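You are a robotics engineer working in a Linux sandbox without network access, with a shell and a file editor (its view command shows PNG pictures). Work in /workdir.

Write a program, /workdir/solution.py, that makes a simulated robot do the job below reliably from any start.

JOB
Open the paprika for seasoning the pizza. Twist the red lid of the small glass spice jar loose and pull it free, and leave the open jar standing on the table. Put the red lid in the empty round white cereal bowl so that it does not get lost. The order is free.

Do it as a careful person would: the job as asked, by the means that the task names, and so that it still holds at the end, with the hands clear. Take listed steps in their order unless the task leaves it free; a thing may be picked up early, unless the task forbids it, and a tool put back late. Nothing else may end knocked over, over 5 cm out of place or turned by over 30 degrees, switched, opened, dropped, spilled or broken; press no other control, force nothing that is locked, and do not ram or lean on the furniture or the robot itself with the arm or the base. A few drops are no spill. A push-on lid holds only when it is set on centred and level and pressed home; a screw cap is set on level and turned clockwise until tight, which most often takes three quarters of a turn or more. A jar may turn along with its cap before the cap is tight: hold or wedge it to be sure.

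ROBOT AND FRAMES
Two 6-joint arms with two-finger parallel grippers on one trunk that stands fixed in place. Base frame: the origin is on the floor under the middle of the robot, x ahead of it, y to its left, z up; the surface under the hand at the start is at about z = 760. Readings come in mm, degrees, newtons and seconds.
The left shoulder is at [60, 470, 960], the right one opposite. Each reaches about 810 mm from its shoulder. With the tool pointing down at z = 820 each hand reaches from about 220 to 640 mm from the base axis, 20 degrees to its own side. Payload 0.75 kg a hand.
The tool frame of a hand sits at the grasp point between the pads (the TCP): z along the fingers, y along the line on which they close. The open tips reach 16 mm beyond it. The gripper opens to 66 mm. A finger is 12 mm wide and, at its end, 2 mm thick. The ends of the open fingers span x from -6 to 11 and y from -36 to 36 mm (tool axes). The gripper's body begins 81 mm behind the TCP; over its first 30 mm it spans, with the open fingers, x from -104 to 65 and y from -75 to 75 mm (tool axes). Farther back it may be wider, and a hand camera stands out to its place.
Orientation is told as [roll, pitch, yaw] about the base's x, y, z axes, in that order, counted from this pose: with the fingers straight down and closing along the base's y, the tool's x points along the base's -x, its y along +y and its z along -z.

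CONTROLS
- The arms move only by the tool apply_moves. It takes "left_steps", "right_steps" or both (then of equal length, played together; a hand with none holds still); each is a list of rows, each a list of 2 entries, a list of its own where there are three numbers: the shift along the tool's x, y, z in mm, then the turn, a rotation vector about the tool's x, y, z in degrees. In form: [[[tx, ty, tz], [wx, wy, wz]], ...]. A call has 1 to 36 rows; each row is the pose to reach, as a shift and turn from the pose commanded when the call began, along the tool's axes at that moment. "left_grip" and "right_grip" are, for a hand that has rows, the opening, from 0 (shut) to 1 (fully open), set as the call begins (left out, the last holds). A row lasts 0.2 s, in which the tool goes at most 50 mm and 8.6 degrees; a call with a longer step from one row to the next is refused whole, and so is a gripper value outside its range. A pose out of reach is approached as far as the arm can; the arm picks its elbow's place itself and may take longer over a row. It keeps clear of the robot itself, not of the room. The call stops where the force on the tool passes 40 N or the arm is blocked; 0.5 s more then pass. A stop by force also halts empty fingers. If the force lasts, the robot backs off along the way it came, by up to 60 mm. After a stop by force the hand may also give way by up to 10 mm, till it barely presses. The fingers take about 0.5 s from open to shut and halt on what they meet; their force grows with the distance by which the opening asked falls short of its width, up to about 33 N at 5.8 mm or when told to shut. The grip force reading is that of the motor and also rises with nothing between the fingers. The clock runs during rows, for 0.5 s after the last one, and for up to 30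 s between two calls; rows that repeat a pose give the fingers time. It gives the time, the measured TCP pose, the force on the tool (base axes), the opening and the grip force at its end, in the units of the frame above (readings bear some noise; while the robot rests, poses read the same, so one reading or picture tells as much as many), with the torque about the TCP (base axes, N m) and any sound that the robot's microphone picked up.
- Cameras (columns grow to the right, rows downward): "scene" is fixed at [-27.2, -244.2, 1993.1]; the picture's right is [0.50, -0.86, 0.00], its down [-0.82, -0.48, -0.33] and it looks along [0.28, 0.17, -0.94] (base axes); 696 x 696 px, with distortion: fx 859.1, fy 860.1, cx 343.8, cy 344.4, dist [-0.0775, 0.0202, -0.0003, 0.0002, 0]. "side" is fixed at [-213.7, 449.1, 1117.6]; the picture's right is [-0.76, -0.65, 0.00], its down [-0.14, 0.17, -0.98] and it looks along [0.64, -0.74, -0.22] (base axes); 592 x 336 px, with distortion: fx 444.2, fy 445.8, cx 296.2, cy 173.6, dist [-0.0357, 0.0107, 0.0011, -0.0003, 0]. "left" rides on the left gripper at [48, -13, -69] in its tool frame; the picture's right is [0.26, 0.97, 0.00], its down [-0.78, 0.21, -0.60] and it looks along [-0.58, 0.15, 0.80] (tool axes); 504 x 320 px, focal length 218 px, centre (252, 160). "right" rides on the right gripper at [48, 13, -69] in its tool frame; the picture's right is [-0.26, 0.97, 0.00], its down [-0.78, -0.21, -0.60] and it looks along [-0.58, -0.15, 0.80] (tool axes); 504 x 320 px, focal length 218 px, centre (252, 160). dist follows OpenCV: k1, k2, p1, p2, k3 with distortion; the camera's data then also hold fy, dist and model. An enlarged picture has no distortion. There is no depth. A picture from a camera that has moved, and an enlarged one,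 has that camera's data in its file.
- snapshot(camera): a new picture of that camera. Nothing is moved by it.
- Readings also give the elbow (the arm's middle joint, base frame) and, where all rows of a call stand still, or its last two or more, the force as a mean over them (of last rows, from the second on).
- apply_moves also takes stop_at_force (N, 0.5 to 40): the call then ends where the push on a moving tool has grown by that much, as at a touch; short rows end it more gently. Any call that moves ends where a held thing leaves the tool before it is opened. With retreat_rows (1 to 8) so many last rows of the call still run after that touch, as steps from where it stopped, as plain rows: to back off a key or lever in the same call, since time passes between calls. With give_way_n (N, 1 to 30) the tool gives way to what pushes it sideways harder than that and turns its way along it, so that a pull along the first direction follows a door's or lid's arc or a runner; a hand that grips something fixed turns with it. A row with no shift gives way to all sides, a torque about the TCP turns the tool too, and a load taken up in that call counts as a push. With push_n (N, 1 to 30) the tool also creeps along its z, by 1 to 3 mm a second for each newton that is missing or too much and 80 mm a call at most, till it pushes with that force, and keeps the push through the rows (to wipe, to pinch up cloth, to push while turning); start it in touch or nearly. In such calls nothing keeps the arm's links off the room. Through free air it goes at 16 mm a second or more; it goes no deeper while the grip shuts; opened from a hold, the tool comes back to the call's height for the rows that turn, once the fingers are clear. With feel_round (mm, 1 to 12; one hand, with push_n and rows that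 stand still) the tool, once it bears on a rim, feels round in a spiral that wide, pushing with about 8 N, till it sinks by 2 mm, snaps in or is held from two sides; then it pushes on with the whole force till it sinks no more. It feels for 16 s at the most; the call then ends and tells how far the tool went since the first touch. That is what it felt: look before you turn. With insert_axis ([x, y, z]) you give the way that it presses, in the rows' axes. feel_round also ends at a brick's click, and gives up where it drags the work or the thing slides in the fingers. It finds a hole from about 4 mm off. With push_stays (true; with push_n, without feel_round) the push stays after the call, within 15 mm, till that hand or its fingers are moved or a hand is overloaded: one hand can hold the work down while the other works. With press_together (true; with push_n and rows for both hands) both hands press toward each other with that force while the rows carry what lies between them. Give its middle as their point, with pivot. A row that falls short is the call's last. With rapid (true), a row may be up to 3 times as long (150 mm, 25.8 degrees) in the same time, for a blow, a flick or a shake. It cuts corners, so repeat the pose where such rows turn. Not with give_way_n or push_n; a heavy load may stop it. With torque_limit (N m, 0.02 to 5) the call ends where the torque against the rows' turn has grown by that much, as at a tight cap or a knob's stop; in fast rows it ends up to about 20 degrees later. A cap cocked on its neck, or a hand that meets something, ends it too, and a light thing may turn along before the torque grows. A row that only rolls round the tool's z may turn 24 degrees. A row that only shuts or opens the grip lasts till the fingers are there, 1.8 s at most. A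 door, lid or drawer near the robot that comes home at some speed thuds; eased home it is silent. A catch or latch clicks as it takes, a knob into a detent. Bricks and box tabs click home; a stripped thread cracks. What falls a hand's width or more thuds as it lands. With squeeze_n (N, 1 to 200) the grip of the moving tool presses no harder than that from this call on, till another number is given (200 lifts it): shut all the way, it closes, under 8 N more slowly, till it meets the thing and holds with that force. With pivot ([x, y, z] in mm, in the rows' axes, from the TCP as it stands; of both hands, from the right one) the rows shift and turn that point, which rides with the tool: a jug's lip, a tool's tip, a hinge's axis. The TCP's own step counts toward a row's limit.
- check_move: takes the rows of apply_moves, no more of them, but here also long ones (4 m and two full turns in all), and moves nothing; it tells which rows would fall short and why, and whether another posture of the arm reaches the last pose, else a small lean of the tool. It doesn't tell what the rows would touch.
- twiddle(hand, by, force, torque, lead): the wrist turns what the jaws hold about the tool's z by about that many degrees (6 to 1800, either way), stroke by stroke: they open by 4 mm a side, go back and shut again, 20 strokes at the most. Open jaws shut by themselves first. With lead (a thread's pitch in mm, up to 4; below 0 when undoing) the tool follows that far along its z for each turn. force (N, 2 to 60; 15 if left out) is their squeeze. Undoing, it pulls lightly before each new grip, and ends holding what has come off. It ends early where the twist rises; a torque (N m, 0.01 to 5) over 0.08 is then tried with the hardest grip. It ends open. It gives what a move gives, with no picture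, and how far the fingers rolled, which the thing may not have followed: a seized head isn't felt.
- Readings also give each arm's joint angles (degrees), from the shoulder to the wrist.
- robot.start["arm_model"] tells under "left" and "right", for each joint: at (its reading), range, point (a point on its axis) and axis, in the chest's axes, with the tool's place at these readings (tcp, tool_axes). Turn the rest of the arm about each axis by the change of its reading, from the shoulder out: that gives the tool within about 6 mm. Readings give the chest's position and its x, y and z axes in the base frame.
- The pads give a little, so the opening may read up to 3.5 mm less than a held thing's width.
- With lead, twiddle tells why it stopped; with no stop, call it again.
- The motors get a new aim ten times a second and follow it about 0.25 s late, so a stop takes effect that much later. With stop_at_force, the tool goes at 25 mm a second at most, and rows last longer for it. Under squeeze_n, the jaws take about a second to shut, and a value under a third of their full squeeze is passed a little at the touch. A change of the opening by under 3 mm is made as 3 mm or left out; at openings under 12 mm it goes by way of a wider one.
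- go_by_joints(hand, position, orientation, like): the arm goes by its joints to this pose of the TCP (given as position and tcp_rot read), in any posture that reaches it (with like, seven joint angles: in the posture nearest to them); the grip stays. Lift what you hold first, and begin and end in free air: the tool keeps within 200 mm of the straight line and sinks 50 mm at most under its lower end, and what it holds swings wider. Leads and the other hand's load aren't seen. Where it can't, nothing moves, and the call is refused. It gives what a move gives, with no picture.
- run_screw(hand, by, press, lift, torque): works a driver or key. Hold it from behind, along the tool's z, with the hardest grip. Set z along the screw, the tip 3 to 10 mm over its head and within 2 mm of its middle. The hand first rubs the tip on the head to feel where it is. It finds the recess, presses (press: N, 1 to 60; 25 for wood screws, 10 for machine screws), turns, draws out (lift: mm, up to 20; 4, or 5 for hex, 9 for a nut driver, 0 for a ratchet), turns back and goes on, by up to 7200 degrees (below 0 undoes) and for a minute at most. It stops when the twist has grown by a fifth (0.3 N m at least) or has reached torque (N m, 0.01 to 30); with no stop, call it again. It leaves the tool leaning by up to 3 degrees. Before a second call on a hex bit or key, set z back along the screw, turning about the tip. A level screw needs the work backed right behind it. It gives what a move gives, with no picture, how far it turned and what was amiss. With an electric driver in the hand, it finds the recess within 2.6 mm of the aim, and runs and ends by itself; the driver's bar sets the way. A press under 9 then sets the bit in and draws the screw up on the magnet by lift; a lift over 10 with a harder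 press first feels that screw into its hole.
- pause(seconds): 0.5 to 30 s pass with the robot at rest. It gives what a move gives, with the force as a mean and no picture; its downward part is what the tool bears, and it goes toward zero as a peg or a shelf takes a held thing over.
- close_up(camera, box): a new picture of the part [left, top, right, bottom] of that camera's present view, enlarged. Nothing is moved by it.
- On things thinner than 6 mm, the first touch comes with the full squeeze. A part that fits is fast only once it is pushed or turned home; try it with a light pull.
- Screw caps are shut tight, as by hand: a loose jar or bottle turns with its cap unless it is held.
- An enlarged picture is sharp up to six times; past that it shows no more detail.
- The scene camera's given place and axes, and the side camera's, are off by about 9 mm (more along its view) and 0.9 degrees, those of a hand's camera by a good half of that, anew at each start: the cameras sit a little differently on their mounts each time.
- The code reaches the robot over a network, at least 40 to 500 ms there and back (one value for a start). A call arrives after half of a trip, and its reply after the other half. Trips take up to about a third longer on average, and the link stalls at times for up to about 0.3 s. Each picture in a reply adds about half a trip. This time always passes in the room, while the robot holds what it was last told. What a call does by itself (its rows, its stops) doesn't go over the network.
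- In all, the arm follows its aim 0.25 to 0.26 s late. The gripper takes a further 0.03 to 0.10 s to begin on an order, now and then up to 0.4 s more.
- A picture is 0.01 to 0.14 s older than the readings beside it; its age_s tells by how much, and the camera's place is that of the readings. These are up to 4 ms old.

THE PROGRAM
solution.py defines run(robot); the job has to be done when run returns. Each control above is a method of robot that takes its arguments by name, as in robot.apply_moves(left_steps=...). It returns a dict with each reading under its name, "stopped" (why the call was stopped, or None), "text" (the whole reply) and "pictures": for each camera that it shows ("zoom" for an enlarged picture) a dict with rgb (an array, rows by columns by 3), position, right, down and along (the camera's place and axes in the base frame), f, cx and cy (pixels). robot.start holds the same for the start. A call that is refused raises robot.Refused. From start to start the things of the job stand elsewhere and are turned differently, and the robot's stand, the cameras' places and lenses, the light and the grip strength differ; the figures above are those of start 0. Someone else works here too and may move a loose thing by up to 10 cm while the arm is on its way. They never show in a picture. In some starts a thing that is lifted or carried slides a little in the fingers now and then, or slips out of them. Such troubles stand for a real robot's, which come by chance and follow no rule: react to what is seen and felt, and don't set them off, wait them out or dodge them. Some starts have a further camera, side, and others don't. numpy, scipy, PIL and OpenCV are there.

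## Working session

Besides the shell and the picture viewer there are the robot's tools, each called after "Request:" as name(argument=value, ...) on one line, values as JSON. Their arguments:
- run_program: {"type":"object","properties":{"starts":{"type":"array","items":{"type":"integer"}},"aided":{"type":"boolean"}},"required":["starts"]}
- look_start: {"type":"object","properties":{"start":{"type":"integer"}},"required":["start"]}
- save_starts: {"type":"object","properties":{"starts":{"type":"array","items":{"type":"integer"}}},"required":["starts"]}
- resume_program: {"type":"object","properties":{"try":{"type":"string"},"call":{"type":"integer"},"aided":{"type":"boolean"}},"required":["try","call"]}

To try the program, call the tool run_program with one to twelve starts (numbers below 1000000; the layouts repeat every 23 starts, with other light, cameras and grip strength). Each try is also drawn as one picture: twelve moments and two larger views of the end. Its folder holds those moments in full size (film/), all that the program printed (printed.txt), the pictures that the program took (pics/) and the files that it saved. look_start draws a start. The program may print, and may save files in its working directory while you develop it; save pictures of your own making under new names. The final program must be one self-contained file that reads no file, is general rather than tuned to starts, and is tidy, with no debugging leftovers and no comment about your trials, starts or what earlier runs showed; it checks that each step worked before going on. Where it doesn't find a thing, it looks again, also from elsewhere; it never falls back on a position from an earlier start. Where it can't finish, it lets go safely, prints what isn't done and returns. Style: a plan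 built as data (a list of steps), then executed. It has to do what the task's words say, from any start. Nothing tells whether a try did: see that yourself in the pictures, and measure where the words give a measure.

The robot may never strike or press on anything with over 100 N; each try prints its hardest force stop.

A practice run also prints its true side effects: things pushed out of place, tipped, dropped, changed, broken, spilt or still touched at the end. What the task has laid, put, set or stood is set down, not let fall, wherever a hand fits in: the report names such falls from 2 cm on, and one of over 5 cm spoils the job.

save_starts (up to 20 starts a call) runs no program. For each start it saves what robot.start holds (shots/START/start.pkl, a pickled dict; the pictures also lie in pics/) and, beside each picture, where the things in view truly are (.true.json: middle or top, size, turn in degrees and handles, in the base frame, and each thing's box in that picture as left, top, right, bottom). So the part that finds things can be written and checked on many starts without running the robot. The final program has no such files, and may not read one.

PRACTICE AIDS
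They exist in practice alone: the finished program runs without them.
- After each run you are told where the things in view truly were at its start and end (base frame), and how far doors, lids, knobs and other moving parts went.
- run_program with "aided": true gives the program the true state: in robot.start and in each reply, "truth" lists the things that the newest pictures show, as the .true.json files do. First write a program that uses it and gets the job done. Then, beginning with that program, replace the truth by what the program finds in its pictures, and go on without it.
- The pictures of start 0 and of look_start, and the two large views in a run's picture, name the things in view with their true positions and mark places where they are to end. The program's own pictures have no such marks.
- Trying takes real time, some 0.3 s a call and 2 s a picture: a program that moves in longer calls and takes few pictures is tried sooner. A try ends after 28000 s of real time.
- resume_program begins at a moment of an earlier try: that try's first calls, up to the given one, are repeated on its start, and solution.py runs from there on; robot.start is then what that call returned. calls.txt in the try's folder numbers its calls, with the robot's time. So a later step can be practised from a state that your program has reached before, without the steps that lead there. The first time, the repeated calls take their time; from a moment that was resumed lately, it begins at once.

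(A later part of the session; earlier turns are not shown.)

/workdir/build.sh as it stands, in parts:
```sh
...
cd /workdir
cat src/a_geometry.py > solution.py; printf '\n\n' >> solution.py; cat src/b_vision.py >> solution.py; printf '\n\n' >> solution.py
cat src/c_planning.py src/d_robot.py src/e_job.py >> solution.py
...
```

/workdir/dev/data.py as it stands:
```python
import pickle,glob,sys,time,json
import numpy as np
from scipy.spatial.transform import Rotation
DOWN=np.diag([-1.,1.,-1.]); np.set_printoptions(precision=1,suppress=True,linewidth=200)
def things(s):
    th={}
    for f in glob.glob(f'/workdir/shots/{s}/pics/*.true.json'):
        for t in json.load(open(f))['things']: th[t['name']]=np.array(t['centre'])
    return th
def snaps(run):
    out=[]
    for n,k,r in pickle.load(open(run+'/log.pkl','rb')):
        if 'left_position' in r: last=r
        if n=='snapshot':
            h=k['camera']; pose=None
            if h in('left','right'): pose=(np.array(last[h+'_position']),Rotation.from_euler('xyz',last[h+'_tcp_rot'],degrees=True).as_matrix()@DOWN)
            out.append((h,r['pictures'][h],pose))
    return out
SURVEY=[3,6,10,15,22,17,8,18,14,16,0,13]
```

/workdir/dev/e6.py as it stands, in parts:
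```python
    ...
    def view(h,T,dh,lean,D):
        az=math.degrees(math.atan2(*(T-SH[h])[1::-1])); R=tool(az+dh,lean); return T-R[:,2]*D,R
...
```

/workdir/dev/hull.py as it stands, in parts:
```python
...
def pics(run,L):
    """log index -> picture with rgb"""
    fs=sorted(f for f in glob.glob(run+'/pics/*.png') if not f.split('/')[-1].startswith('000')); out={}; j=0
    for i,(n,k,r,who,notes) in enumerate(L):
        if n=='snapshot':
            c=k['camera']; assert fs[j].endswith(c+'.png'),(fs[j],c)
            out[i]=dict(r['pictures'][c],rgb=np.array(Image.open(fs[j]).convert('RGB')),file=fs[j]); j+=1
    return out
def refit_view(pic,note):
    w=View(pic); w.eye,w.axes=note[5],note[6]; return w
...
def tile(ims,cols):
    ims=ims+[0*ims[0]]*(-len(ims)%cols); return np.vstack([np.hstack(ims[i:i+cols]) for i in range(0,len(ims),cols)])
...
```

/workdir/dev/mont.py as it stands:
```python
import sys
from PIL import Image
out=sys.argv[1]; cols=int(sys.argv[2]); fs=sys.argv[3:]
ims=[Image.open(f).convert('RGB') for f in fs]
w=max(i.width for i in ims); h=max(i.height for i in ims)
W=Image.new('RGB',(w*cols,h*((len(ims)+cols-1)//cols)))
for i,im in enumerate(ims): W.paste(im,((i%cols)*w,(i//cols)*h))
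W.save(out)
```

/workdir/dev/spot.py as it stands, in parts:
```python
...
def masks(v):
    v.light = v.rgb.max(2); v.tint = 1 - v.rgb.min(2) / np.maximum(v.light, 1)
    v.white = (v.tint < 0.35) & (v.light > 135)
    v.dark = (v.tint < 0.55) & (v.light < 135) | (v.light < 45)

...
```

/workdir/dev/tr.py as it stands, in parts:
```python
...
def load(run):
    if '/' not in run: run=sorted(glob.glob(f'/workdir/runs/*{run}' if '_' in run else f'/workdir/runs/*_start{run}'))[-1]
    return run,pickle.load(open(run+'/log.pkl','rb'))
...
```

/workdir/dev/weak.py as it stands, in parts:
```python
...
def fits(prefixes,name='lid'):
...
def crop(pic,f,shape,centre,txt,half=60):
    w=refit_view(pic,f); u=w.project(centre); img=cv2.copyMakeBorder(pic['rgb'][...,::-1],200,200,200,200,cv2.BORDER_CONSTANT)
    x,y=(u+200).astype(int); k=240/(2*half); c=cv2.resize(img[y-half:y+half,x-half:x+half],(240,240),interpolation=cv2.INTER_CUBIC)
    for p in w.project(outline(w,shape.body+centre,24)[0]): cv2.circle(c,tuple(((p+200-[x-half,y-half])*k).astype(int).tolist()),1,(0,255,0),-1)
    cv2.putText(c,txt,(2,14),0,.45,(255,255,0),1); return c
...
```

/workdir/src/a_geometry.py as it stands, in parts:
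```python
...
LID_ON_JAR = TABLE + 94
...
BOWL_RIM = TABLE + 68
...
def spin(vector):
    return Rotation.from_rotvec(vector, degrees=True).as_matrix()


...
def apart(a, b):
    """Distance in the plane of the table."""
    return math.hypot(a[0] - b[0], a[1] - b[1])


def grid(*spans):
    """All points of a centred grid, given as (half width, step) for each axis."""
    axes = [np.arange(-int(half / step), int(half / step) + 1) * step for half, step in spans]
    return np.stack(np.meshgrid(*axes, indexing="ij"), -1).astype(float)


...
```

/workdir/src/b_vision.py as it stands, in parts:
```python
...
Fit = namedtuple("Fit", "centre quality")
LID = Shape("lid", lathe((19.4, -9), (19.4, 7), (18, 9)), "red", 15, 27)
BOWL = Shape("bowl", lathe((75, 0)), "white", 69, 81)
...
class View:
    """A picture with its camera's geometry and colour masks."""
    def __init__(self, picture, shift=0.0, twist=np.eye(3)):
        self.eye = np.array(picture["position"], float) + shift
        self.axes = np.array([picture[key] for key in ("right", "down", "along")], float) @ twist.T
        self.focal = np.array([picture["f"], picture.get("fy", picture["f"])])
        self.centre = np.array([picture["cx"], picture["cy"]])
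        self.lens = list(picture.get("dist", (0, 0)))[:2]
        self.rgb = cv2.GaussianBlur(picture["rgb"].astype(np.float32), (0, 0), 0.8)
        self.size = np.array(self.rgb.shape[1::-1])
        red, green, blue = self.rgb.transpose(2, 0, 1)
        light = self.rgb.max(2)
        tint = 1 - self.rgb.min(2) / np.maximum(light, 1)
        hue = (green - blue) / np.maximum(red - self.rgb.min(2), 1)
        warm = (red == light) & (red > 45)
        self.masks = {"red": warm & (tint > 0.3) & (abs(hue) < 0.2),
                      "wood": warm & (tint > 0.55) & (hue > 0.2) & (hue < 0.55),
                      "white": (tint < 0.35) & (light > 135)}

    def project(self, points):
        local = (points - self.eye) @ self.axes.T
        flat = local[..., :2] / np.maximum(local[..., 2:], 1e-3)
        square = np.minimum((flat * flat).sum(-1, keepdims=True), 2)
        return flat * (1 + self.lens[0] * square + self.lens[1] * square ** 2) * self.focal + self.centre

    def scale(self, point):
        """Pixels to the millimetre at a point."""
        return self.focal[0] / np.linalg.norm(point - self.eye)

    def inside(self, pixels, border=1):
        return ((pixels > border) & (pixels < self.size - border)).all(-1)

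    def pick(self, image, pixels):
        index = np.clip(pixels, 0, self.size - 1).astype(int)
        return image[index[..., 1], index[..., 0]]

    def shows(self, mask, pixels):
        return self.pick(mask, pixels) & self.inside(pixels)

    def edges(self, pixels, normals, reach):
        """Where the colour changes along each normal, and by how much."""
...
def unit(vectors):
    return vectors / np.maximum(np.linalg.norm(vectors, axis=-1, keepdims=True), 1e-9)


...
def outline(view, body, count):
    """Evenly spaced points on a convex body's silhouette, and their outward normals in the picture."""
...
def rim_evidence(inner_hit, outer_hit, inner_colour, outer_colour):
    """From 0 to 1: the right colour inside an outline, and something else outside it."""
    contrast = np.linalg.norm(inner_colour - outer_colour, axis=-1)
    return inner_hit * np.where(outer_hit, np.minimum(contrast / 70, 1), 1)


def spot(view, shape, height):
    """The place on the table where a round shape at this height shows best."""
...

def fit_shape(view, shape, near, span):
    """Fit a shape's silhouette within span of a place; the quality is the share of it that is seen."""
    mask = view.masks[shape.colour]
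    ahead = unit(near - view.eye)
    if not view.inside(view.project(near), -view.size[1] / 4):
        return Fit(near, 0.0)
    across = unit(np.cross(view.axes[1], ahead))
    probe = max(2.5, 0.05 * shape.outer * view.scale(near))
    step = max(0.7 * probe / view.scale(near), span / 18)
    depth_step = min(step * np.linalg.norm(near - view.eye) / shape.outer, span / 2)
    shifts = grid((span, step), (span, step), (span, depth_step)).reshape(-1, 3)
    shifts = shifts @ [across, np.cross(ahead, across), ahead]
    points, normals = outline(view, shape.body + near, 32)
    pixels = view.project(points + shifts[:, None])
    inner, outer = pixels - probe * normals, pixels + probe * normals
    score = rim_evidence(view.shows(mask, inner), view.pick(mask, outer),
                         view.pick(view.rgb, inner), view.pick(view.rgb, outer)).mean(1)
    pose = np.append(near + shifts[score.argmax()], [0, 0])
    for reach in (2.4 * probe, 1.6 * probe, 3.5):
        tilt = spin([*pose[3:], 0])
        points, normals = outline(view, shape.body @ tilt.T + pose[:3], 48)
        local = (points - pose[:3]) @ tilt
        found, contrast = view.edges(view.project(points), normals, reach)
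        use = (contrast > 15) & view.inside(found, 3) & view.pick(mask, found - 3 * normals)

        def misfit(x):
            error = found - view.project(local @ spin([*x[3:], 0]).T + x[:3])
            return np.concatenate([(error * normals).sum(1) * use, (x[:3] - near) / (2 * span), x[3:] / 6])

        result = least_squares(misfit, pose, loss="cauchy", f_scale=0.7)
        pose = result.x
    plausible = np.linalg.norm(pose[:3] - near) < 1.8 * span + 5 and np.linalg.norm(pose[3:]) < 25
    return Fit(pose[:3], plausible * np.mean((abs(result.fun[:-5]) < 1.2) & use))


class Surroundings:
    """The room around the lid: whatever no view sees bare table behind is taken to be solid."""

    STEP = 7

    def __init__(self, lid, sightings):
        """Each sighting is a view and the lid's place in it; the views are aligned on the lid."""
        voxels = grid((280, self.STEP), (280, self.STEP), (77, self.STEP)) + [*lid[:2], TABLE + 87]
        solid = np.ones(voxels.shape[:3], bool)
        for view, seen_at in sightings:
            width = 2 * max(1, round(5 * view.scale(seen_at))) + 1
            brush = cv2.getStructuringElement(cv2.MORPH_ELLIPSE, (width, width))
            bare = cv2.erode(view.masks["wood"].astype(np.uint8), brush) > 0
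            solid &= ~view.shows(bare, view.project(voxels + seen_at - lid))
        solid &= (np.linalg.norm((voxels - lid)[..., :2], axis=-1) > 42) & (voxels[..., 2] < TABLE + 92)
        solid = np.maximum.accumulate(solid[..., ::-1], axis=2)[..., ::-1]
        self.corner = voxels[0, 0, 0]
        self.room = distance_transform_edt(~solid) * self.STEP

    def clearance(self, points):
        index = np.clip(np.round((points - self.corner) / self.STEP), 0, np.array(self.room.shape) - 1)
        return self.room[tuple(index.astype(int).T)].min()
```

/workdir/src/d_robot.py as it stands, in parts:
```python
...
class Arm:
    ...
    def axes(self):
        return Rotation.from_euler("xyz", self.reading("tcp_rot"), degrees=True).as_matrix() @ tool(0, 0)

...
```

View /tmp/m0.png

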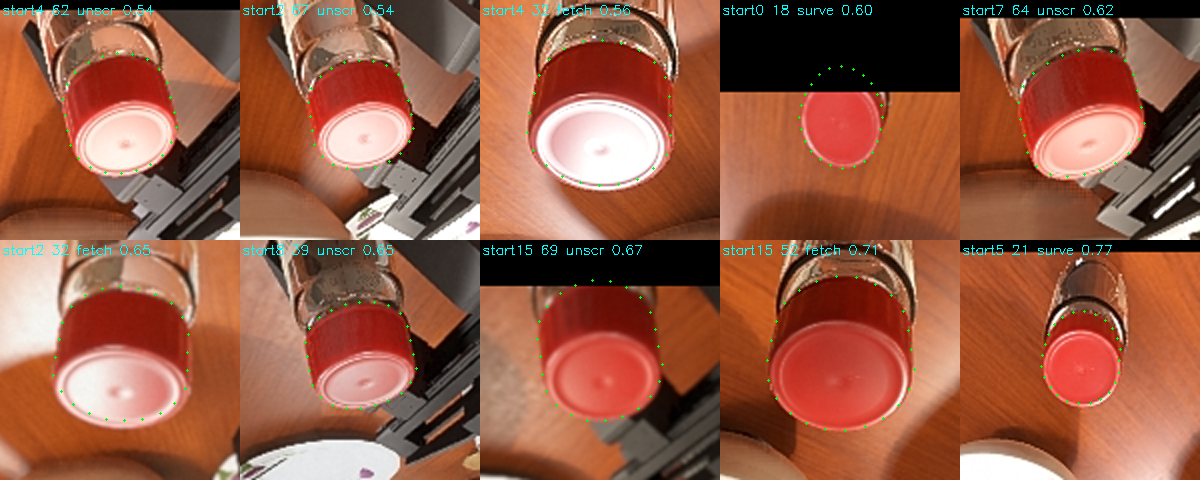

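```bash
cd /workdir; python3 - <<'E'
s=open('src/b_vision.py').read()
s=s.replace("""    pose = np.append(near + shifts[score.argmax()], [0, 0])
""","""    pose = np.append(near + shifts[score.argmax()], [0, 0])
    own_or_glare = mask | view.masks["pale"]
""")
s=s.replace("view.pick(mask, found - 3 * normals)","view.pick(own_or_glare, found - 3 * normals)")
s=s.replace("""                      "white": (tint < 0.35) & (light > 135)}""","""                      "white": (tint < 0.35) & (light > 135),
                      "pale": (tint < 0.45) & (light > 190)}""")
s=s.replace("    plausible = np.linalg.norm(pose[:3] - near) < 1.8 * span + 5 and np.linalg.norm(pose[3:]) < 25\n","    plausible = score.max() > 0.3 and np.linalg.norm(pose[:3] - near) < 1.8 * span + 5 and math.hypot(*pose[3:]) < 25\n")
open('src/b_vision.py','w').write(s)
E
cat > /tmp/t.py <<'E'
exec(open('/workdir/dev/weak.py').read().split("if __name__")[0])
F=fits(['010','011']); out=[]
for q,run,i,who,pic,f,T in F:
    w=refit_view(pic,f); r=fit_shape(w,LID,f[1],f[2]); out.append((q,r.quality,np.linalg.norm(r.centre-f[3])))
    if r.quality<0.7 or out[-1][2]>3: print(run,i,who,np.round(out[-1],2).tolist())
print(np.percentile(out,[0,2,10,50,98,100],axis=0).T.round(2).tolist())
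neg=[]
rng=np.random.default_rng(0)
for q,run,i,who,pic,f,T in F[::2]:
    w=refit_view(pic,f); a=rng.uniform(0,6.3); d=np.array([np.cos(a),np.sin(a),0])*rng.uniform(70,110); r=fit_shape(w,LID,f[3]+d,f[2])
    if np.linalg.norm(r.centre-f[3])>8: neg.append(round(r.quality,2))
print('neg',sorted(neg)[-8:],len(neg))
E
python3 /tmp/t.py
cat > dev/t8.py <<'E'
exec(open('/workdir/dev/hull.py').read().split("if __name__")[0])
def park_views(run):
    L=pickle.load(open(run+'/log.pkl','rb'))
    if len(L[0])==3:
        S=snaps(run); out={}
        for c,p,pose in S:
            if c not in out: out[c]=p
        return out
    P=pics(run,L); out={}
    for i,p in P.items(): out.setdefault(L[i][1]['camera'],p)
    return out
for run in sorted(sum((glob.glob(f'/workdir/runs/{p}*') for p in sys.argv[1:]),[])):
    s=int(run.split('start')[-1]); th=things(s%23); V={c:View(p) for c,p in park_views(run).items()}; line=f'{s:3d}'
    for shape,h,name in((LID,LID_ON_JAR,'lid'),(BOWL,BOWL_RIM,'small bowl')):
        line+=' |'
        for c in('scene','side','left','right'):
            if c in V: f=spot(V[c],shape,h); line+=f' {c[:2]} {f.quality:.2f}/{apart(f.centre,th[name]):3.0f}'
            else: line+=' '*12
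    print(line)
E
python3 dev/t8.py 009 010 011
```

```text
  0 | sc 1.00/ 30 si 0.98/ 36 le 0.75/357 ri 0.60/616 | sc 1.00/ 28 si 1.00/ 23 le 0.90/458 ri 0.65/272
 10 | sc 1.00/ 18 si 0.97/ 43 le 0.83/310 ri 0.78/512 | sc 1.00/ 22 si 0.92/ 17 le 0.98/378 ri 0.70/303
 13 | sc 1.00/ 15 si 0.99/ 20 le 1.00/  5 ri 0.17/510 | sc 1.00/ 18 si 0.98/  6 le 0.72/369 ri 0.73/279
 14 | sc 1.00/  9 si 0.92/ 34 le 0.73/299 ri 0.54/432 | sc 1.00/  6 si 0.96/ 12 le 0.74/469 ri 1.00/ 18
 15 | sc 1.00/ 10 si 0.97/ 10 le 0.78/268 ri 0.89/ 43 | sc 1.00/ 10 si 0.97/  3 le 0.95/388 ri 0.72/295
 16 | sc 1.00/ 19 si 0.97/  4 le 0.76/217 ri 0.96/ 33 | sc 1.00/ 21 si 0.97/ 15 le 0.62/458 ri 0.73/342
 17 | sc 1.00/  8 si 1.00/  9 le 0.96/ 23 ri 0.99/  7 | sc 1.00/  5 si 0.94/  9 le 0.81/388 ri 0.76/284
 18 | sc 1.00/ 15 si 0.93/ 28 le 0.96/ 12 ri 0.33/437 | sc 1.00/ 14 si 0.92/  6 le 0.79/471 ri 0.65/220
 22 | sc 1.00/ 26 si 0.99/ 11 le 0.87/248 ri 0.76/145 | sc 0.72/381 si 0.67/365 le 0.92/320 ri 0.63/393
  3 | sc 1.00/ 15 si 0.97/ 25 le 0.86/294 ri 0.97/ 11 | sc 1.00/ 16 si 0.95/  6 le 0.93/312 ri 0.82/185
  6 | sc 1.00/ 14 si 0.99/ 12 le 0.96/ 12 ri 0.79/416 | sc 1.00/ 13 si 1.00/  4 le 0.96/322 ri 0.69/245
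  8 | sc 0.96/  8 si 0.92/  8 le 0.70/316 ri 0.78/703 | sc 1.00/  9 si 0.97/ 18 le 1.00/371 ri 0.71/284
  0 | sc 1.00/ 30             le 0.72/661 ri 0.77/616 | sc 1.00/ 28             le 0.83/464 ri 0.66/276
  4 | sc 1.00/  3             le 1.00/ 37 ri 0.33/368 | sc 1.00/  3             le 0.65/478 ri 1.00/ 20
 15 | sc 1.00/ 10             le 0.80/262 ri 0.86/ 81 | sc 1.00/ 10             le 0.97/391 ri 0.73/293
 17 | sc 1.00/  8             le 1.00/ 27 ri 0.99/  7 | sc 1.00/  5             le 0.87/390 ri 0.74/288
  2 | sc 0.92/  3             le 1.00/ 35 ri 0.63/431 | sc 1.00/  6             le 0.84/431 ri 0.74/253
  3 | sc 1.00/ 15             le 0.88/ 28 ri 0.96/ 11 | sc 1.00/ 16             le 0.93/313 ri 0.82/189
  5 | sc 1.00/  8             le 0.75/640 ri 0.57/415 | sc 1.00/  9             le 0.93/411 ri 0.58/231
  6 | sc 1.00/ 14             le 0.92/ 12 ri 0.90/ 26 | sc 1.00/ 13             le 0.97/326 ri 0.71/246
  7 | sc 0.96/  9             le 0.94/ 39 ri 0.44/697 | sc 1.00/ 11             le 0.55/341 ri 0.60/279
  8 | sc 0.96/  8             le 0.70/328 ri 0.89/704 | sc 1.00/  9             le 1.00/374 ri 0.72/288Traceback (most recent call last):
  File "/tmp/t.py", line 1, in <module>
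    exec(open('/workdir/dev/weak.py').read().split("if __name__")[0])
    ~~~~^^^^^^^^^^^^^^^^^^^^^^^^^^^^^^^^^^^^^^^^^^^^^^^^^^^^^^^^^^^^^
  File "<string>", line 1
    exec(open('/workdir/dev/hull.py').read().split("
                                                   ^
SyntaxError: unterminated string literal (detected at line 1)
```

```bash
cd /workdir; sed -i 's/^exec(open(.\/workdir\/dev\/hull.py.).read().split("if __name__")\[0\])/exec(open("\/workdir\/dev\/hull.py").read().split("if __na"+"me__")[0])/' dev/weak.py; head -1 dev/weak.py; sed -i '1s/.*/exec(open("\/workdir\/dev\/weak.py").read().split("if __na"+"me__")[0])/' /tmp/t.py; python3 /tmp/t.py; ls runs/009_start22/pics/*png | head -8; python3 dev/mont.py /tmp/m0.png 2 $(ls runs/009_start22/pics/*scene.png | head -2);  python3 - <<'E'
import pickle
for s in range(40):
    p=pickle.load(open(f'/workdir/shots/{s}/start.pkl','rb'))['pictures']
    import numpy as np
    if p['scene']['along'][2]>-0.88 or s%23==22: print(s,np.round(p['scene']['position']),np.round(p['scene']['along'],2),'side' in p)
E
```

```text
exec(open("/workdir/dev/hull.py").read().split("if __na"+"me__")[0])
010_start0 18 survey [0.6, 0.6, 0.0]
011_start15 69 unscrew [0.67, 0.67, 0.0]
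011_start2 32 fetch_jar [0.65, 0.88, 4.08]
011_start2 67 unscrew [0.54, 0.98, 3.61]
[[0.54, 0.56, 0.67, 0.88, 1.0, 1.0], [0.6, 0.71, 0.82, 0.9, 1.0, 1.0], [0.0, 0.0, 0.0, 0.0, 2.17, 4.08]]
neg [np.float64(0.52), np.float64(0.62), np.float64(0.65), np.float64(0.69), np.float64(0.77), np.float64(0.79), np.float64(0.79), np.float64(0.92)] 73
runs/009_start22/pics/000_left.png
runs/009_start22/pics/000_right.png
runs/009_start22/pics/000_scene.png
runs/009_start22/pics/000_side.png
runs/009_start22/pics/002_scene.png
runs/009_start22/pics/003_side.png
runs/009_start22/pics/004_left.png
runs/009_start22/pics/005_right.png
22 [ 342. 1224. 1834.] [-0.02 -0.8  -0.6 ] True
31 [  87.  278. 1640.] [ 0.24 -0.41 -0.88] True
```

View /tmp/m0.png

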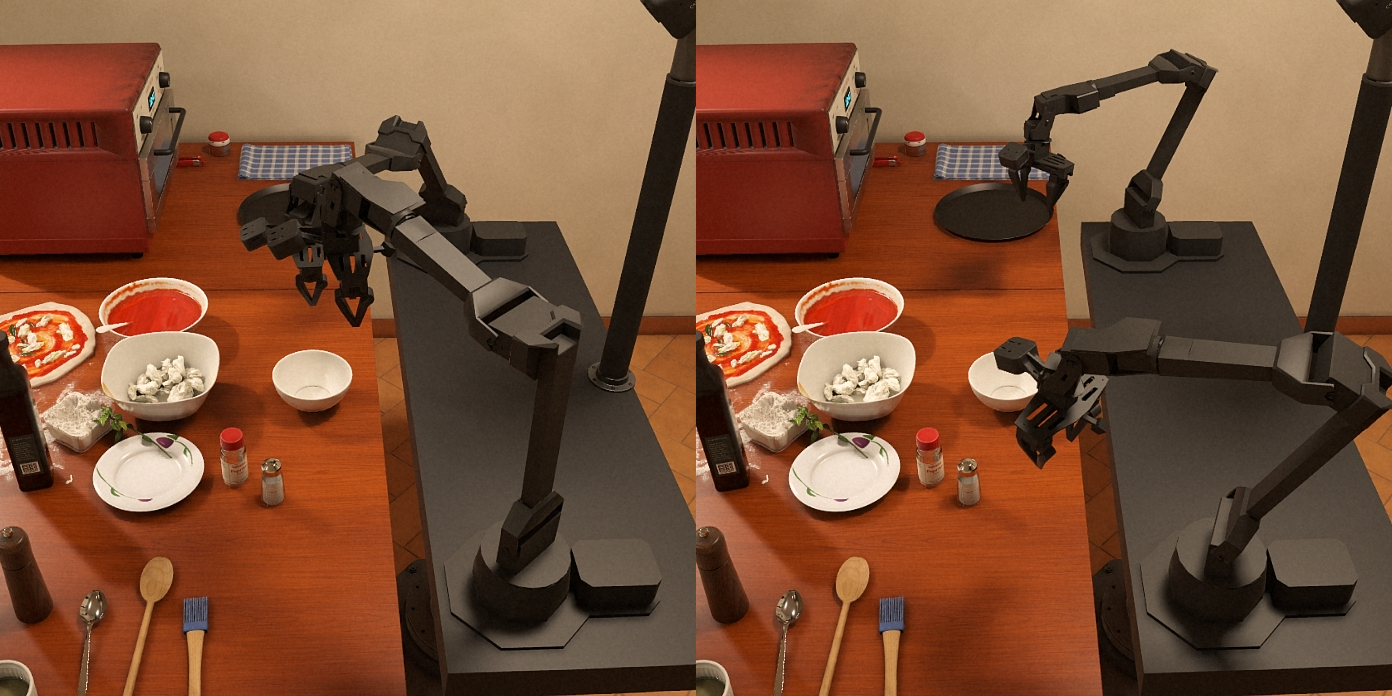

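```bash
cd /workdir; cat > /tmp/t.py <<'E'
exec(open("/workdir/dev/weak.py").read().split("if __na"+"me__")[0])
F=fits(['010','011']); neg=[]
rng=np.random.default_rng(0)
for q,run,i,who,pic,f,T in F:
    w=refit_view(pic,f); a=rng.uniform(0,6.3); d=np.array([np.cos(a),np.sin(a),0])*rng.uniform(30,110); r=fit_shape(w,LID,f[3]+d,f[2])
    e=np.linalg.norm(r.centre-f[3])
    if e>5 and r.quality>0.3: neg.append((r.quality,crop(pic,f,LID,r.centre,f'{who[:5]} q{r.quality:.2f} e{e:.0f} d{np.linalg.norm(d):.0f} s{f[2]}',80)))
neg.sort(key=lambda t:-t[0]); print(len(F),[round(float(n[0]),2) for n in neg])
cv2.imwrite('/tmp/m0.png',tile([n[1] for n in neg[:10]],5))
E
python3 /tmp/t.py
```

```text
154 [0.96, 0.92, 0.88, 0.85, 0.83, 0.81, 0.73, 0.73, 0.73, 0.73, 0.71, 0.65, 0.65, 0.62, 0.62, 0.58, 0.58, 0.56, 0.54, 0.52, 0.52, 0.46, 0.44]
```

View /tmp/m0.png

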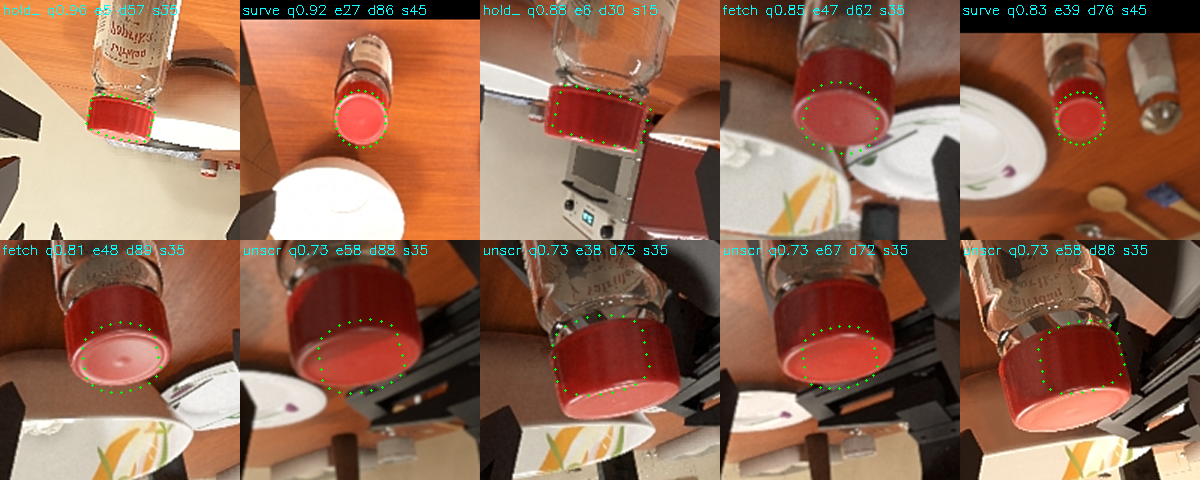

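```bash
cd /workdir; python3 - <<'E'
s=open('src/b_vision.py').read()
old=s[s.index("def fit_shape"):s.index("class Surroundings")]
new='''def fit_shape(view, shape, near, span):
    """Fit a shape's silhouette within span of a place; the quality is the share of it that is seen."""
    mask = view.masks[shape.colour]
    ahead = unit(near - view.eye)
    if not view.inside(view.project(near), -view.size[1] / 4):
        return Fit(near, 0.0)
    across = unit(np.cross(view.axes[1], ahead))
    probe = max(2.5, 0.05 * shape.outer * view.scale(near))
    step = max(0.7 * probe / view.scale(near), span / 18)
    depth_step = min(step * np.linalg.norm(near - view.eye) / shape.outer, span / 3)
    shifts = grid((span, step), (span, step), (1.4 * span, depth_step)).reshape(-1, 3)
    shifts = shifts @ [across, np.cross(ahead, across), ahead]
    height_error = 6 + 0.4 * span
    shifts = shifts[abs(shifts[:, 2]) < height_error]
    points, normals = outline(view, shape.body + near, 32)
    pixels = view.project(points + shifts[:, None])
    inner, outer = pixels - probe * normals, pixels + probe * normals
    score = rim_evidence(view.shows(mask, inner), view.pick(mask, outer),
                         view.pick(view.rgb, inner), view.pick(view.rgb, outer)).mean(1)
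    pose = np.append(near + shifts[score.argmax()], [0, 0])
    own_or_glare = mask | view.masks["pale"]
    for reach in (2.4 * probe, 1.6 * probe, 3.5):
        tilt = spin([*pose[3:], 0])
        points, normals = outline(view, shape.body @ tilt.T + pose[:3], 48)
        local = (points - pose[:3]) @ tilt
        found, contrast = view.edges(view.project(points), normals, reach)
        use = contrast > np.where(view.pick(mask, found + 3 * normals), 35, 15)
        use &= view.inside(found, 3) & view.pick(own_or_glare, found - 3 * normals)

        def misfit(x):
            error = found - view.project(local @ spin([*x[3:], 0]).T + x[:3])
            return np.concatenate([(error * normals).sum(1) * use, (x[:3] - near) / (2 * span), x[3:] / 6])

        result = least_squares(misfit, pose, loss="cauchy", f_scale=0.7)
        pose = result.x
    plausible = (score.max() > 0.3 and apart(pose, near) < 1.5 * span and abs(pose[2] - near[2]) < height_error
                 and math.hypot(*pose[3:]) < 25)
    return Fit(pose[:3], plausible * np.mean((abs(result.fun[:-5]) < 1.2) & use))


'''
open('src/b_vision.py','w').write(s.replace(old,new))
E
cat >> /tmp/t.py <<'E'
out=[]
for q,run,i,who,pic,f,T in F:
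    w=refit_view(pic,f); r=fit_shape(w,LID,f[1],f[2]); out.append((q,r.quality,np.linalg.norm(r.centre-f[3]),abs(r.centre[2]-f[1][2])/(6+.4*f[2]),apart(r.centre,f[1])/f[2]))
    if r.quality<0.7 or out[-1][2]>3 or out[-1][3]>.5: print(run,i,who,np.round(out[-1],2).tolist())
print(np.percentile(out,[0,2,10,50,98,100],axis=0).T.round(2).tolist())
for q,run,i,who,pic,f,T in fits(['010','011'],'bowl'):
    r=fit_shape(refit_view(pic,f),BOWL,f[1],f[2]); print(round(q,2),round(r.quality,2),r.centre-f[1],end='; ')
E
python3 /tmp/t.py
```

```text
154 [0.69, 0.56, 0.31]
010_start0 14 survey [0.88, 0.62, 33.4, 0.45, 0.68]
010_start0 18 survey [0.6, 0.56, 2.69, 0.38, 0.71]
011_start15 59 hold_jar [1.0, 1.0, 0.03, 0.7, 0.66]
011_start15 69 unscrew [0.67, 0.67, 0.0, 0.24, 0.23]
011_start17 54 hold_jar [0.9, 0.88, 0.39, 0.59, 0.5]
011_start2 21 survey [0.88, 0.88, 0.65, 0.59, 0.1]
011_start2 32 fetch_jar [0.65, 0.88, 4.08, 0.01, 0.28]
011_start2 67 unscrew [0.54, 0.98, 3.61, 0.32, 0.36]
011_start5 18 survey [1.0, 0.0, 0.34, 1.55, 0.36]
011_start5 21 survey [0.77, 0.79, 3.31, 0.54, 0.1]
011_start6 18 survey [0.98, 0.98, 0.0, 0.64, 0.22]
011_start8 21 survey [0.83, 0.85, 0.03, 0.67, 0.22]
[[0.54, 0.56, 0.67, 0.88, 1.0, 1.0], [0.0, 0.67, 0.83, 0.9, 1.0, 1.0], [0.0, 0.0, 0.0, 0.08, 3.27, 33.4], [0.0, 0.0, 0.01, 0.06, 0.64, 1.55], [0.0, 0.01, 0.02, 0.1, 0.78, 0.99]]
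0.44 0.44 [-14.7 -27.6  -3.6]; 0.77 0.79 [-0.7 -2.7 -2.8]; 0.73 0.73 [ 4.4  4.4 -1.7]; 0.67 0.67 [ 5.7 -4.2 -1.3]; 0.6 0.6 [ 3.1 -7.3 -2.9]; 0.6 0.6 [ 0.5 -1.2 -5.1]; 0.75 0.75 [13.3  1.6  1. ]; 0.75 0.75 [ 5.9 16.1  1.8]; 0.67 0.67 [-6.3  0.7 -4.1]; 
```

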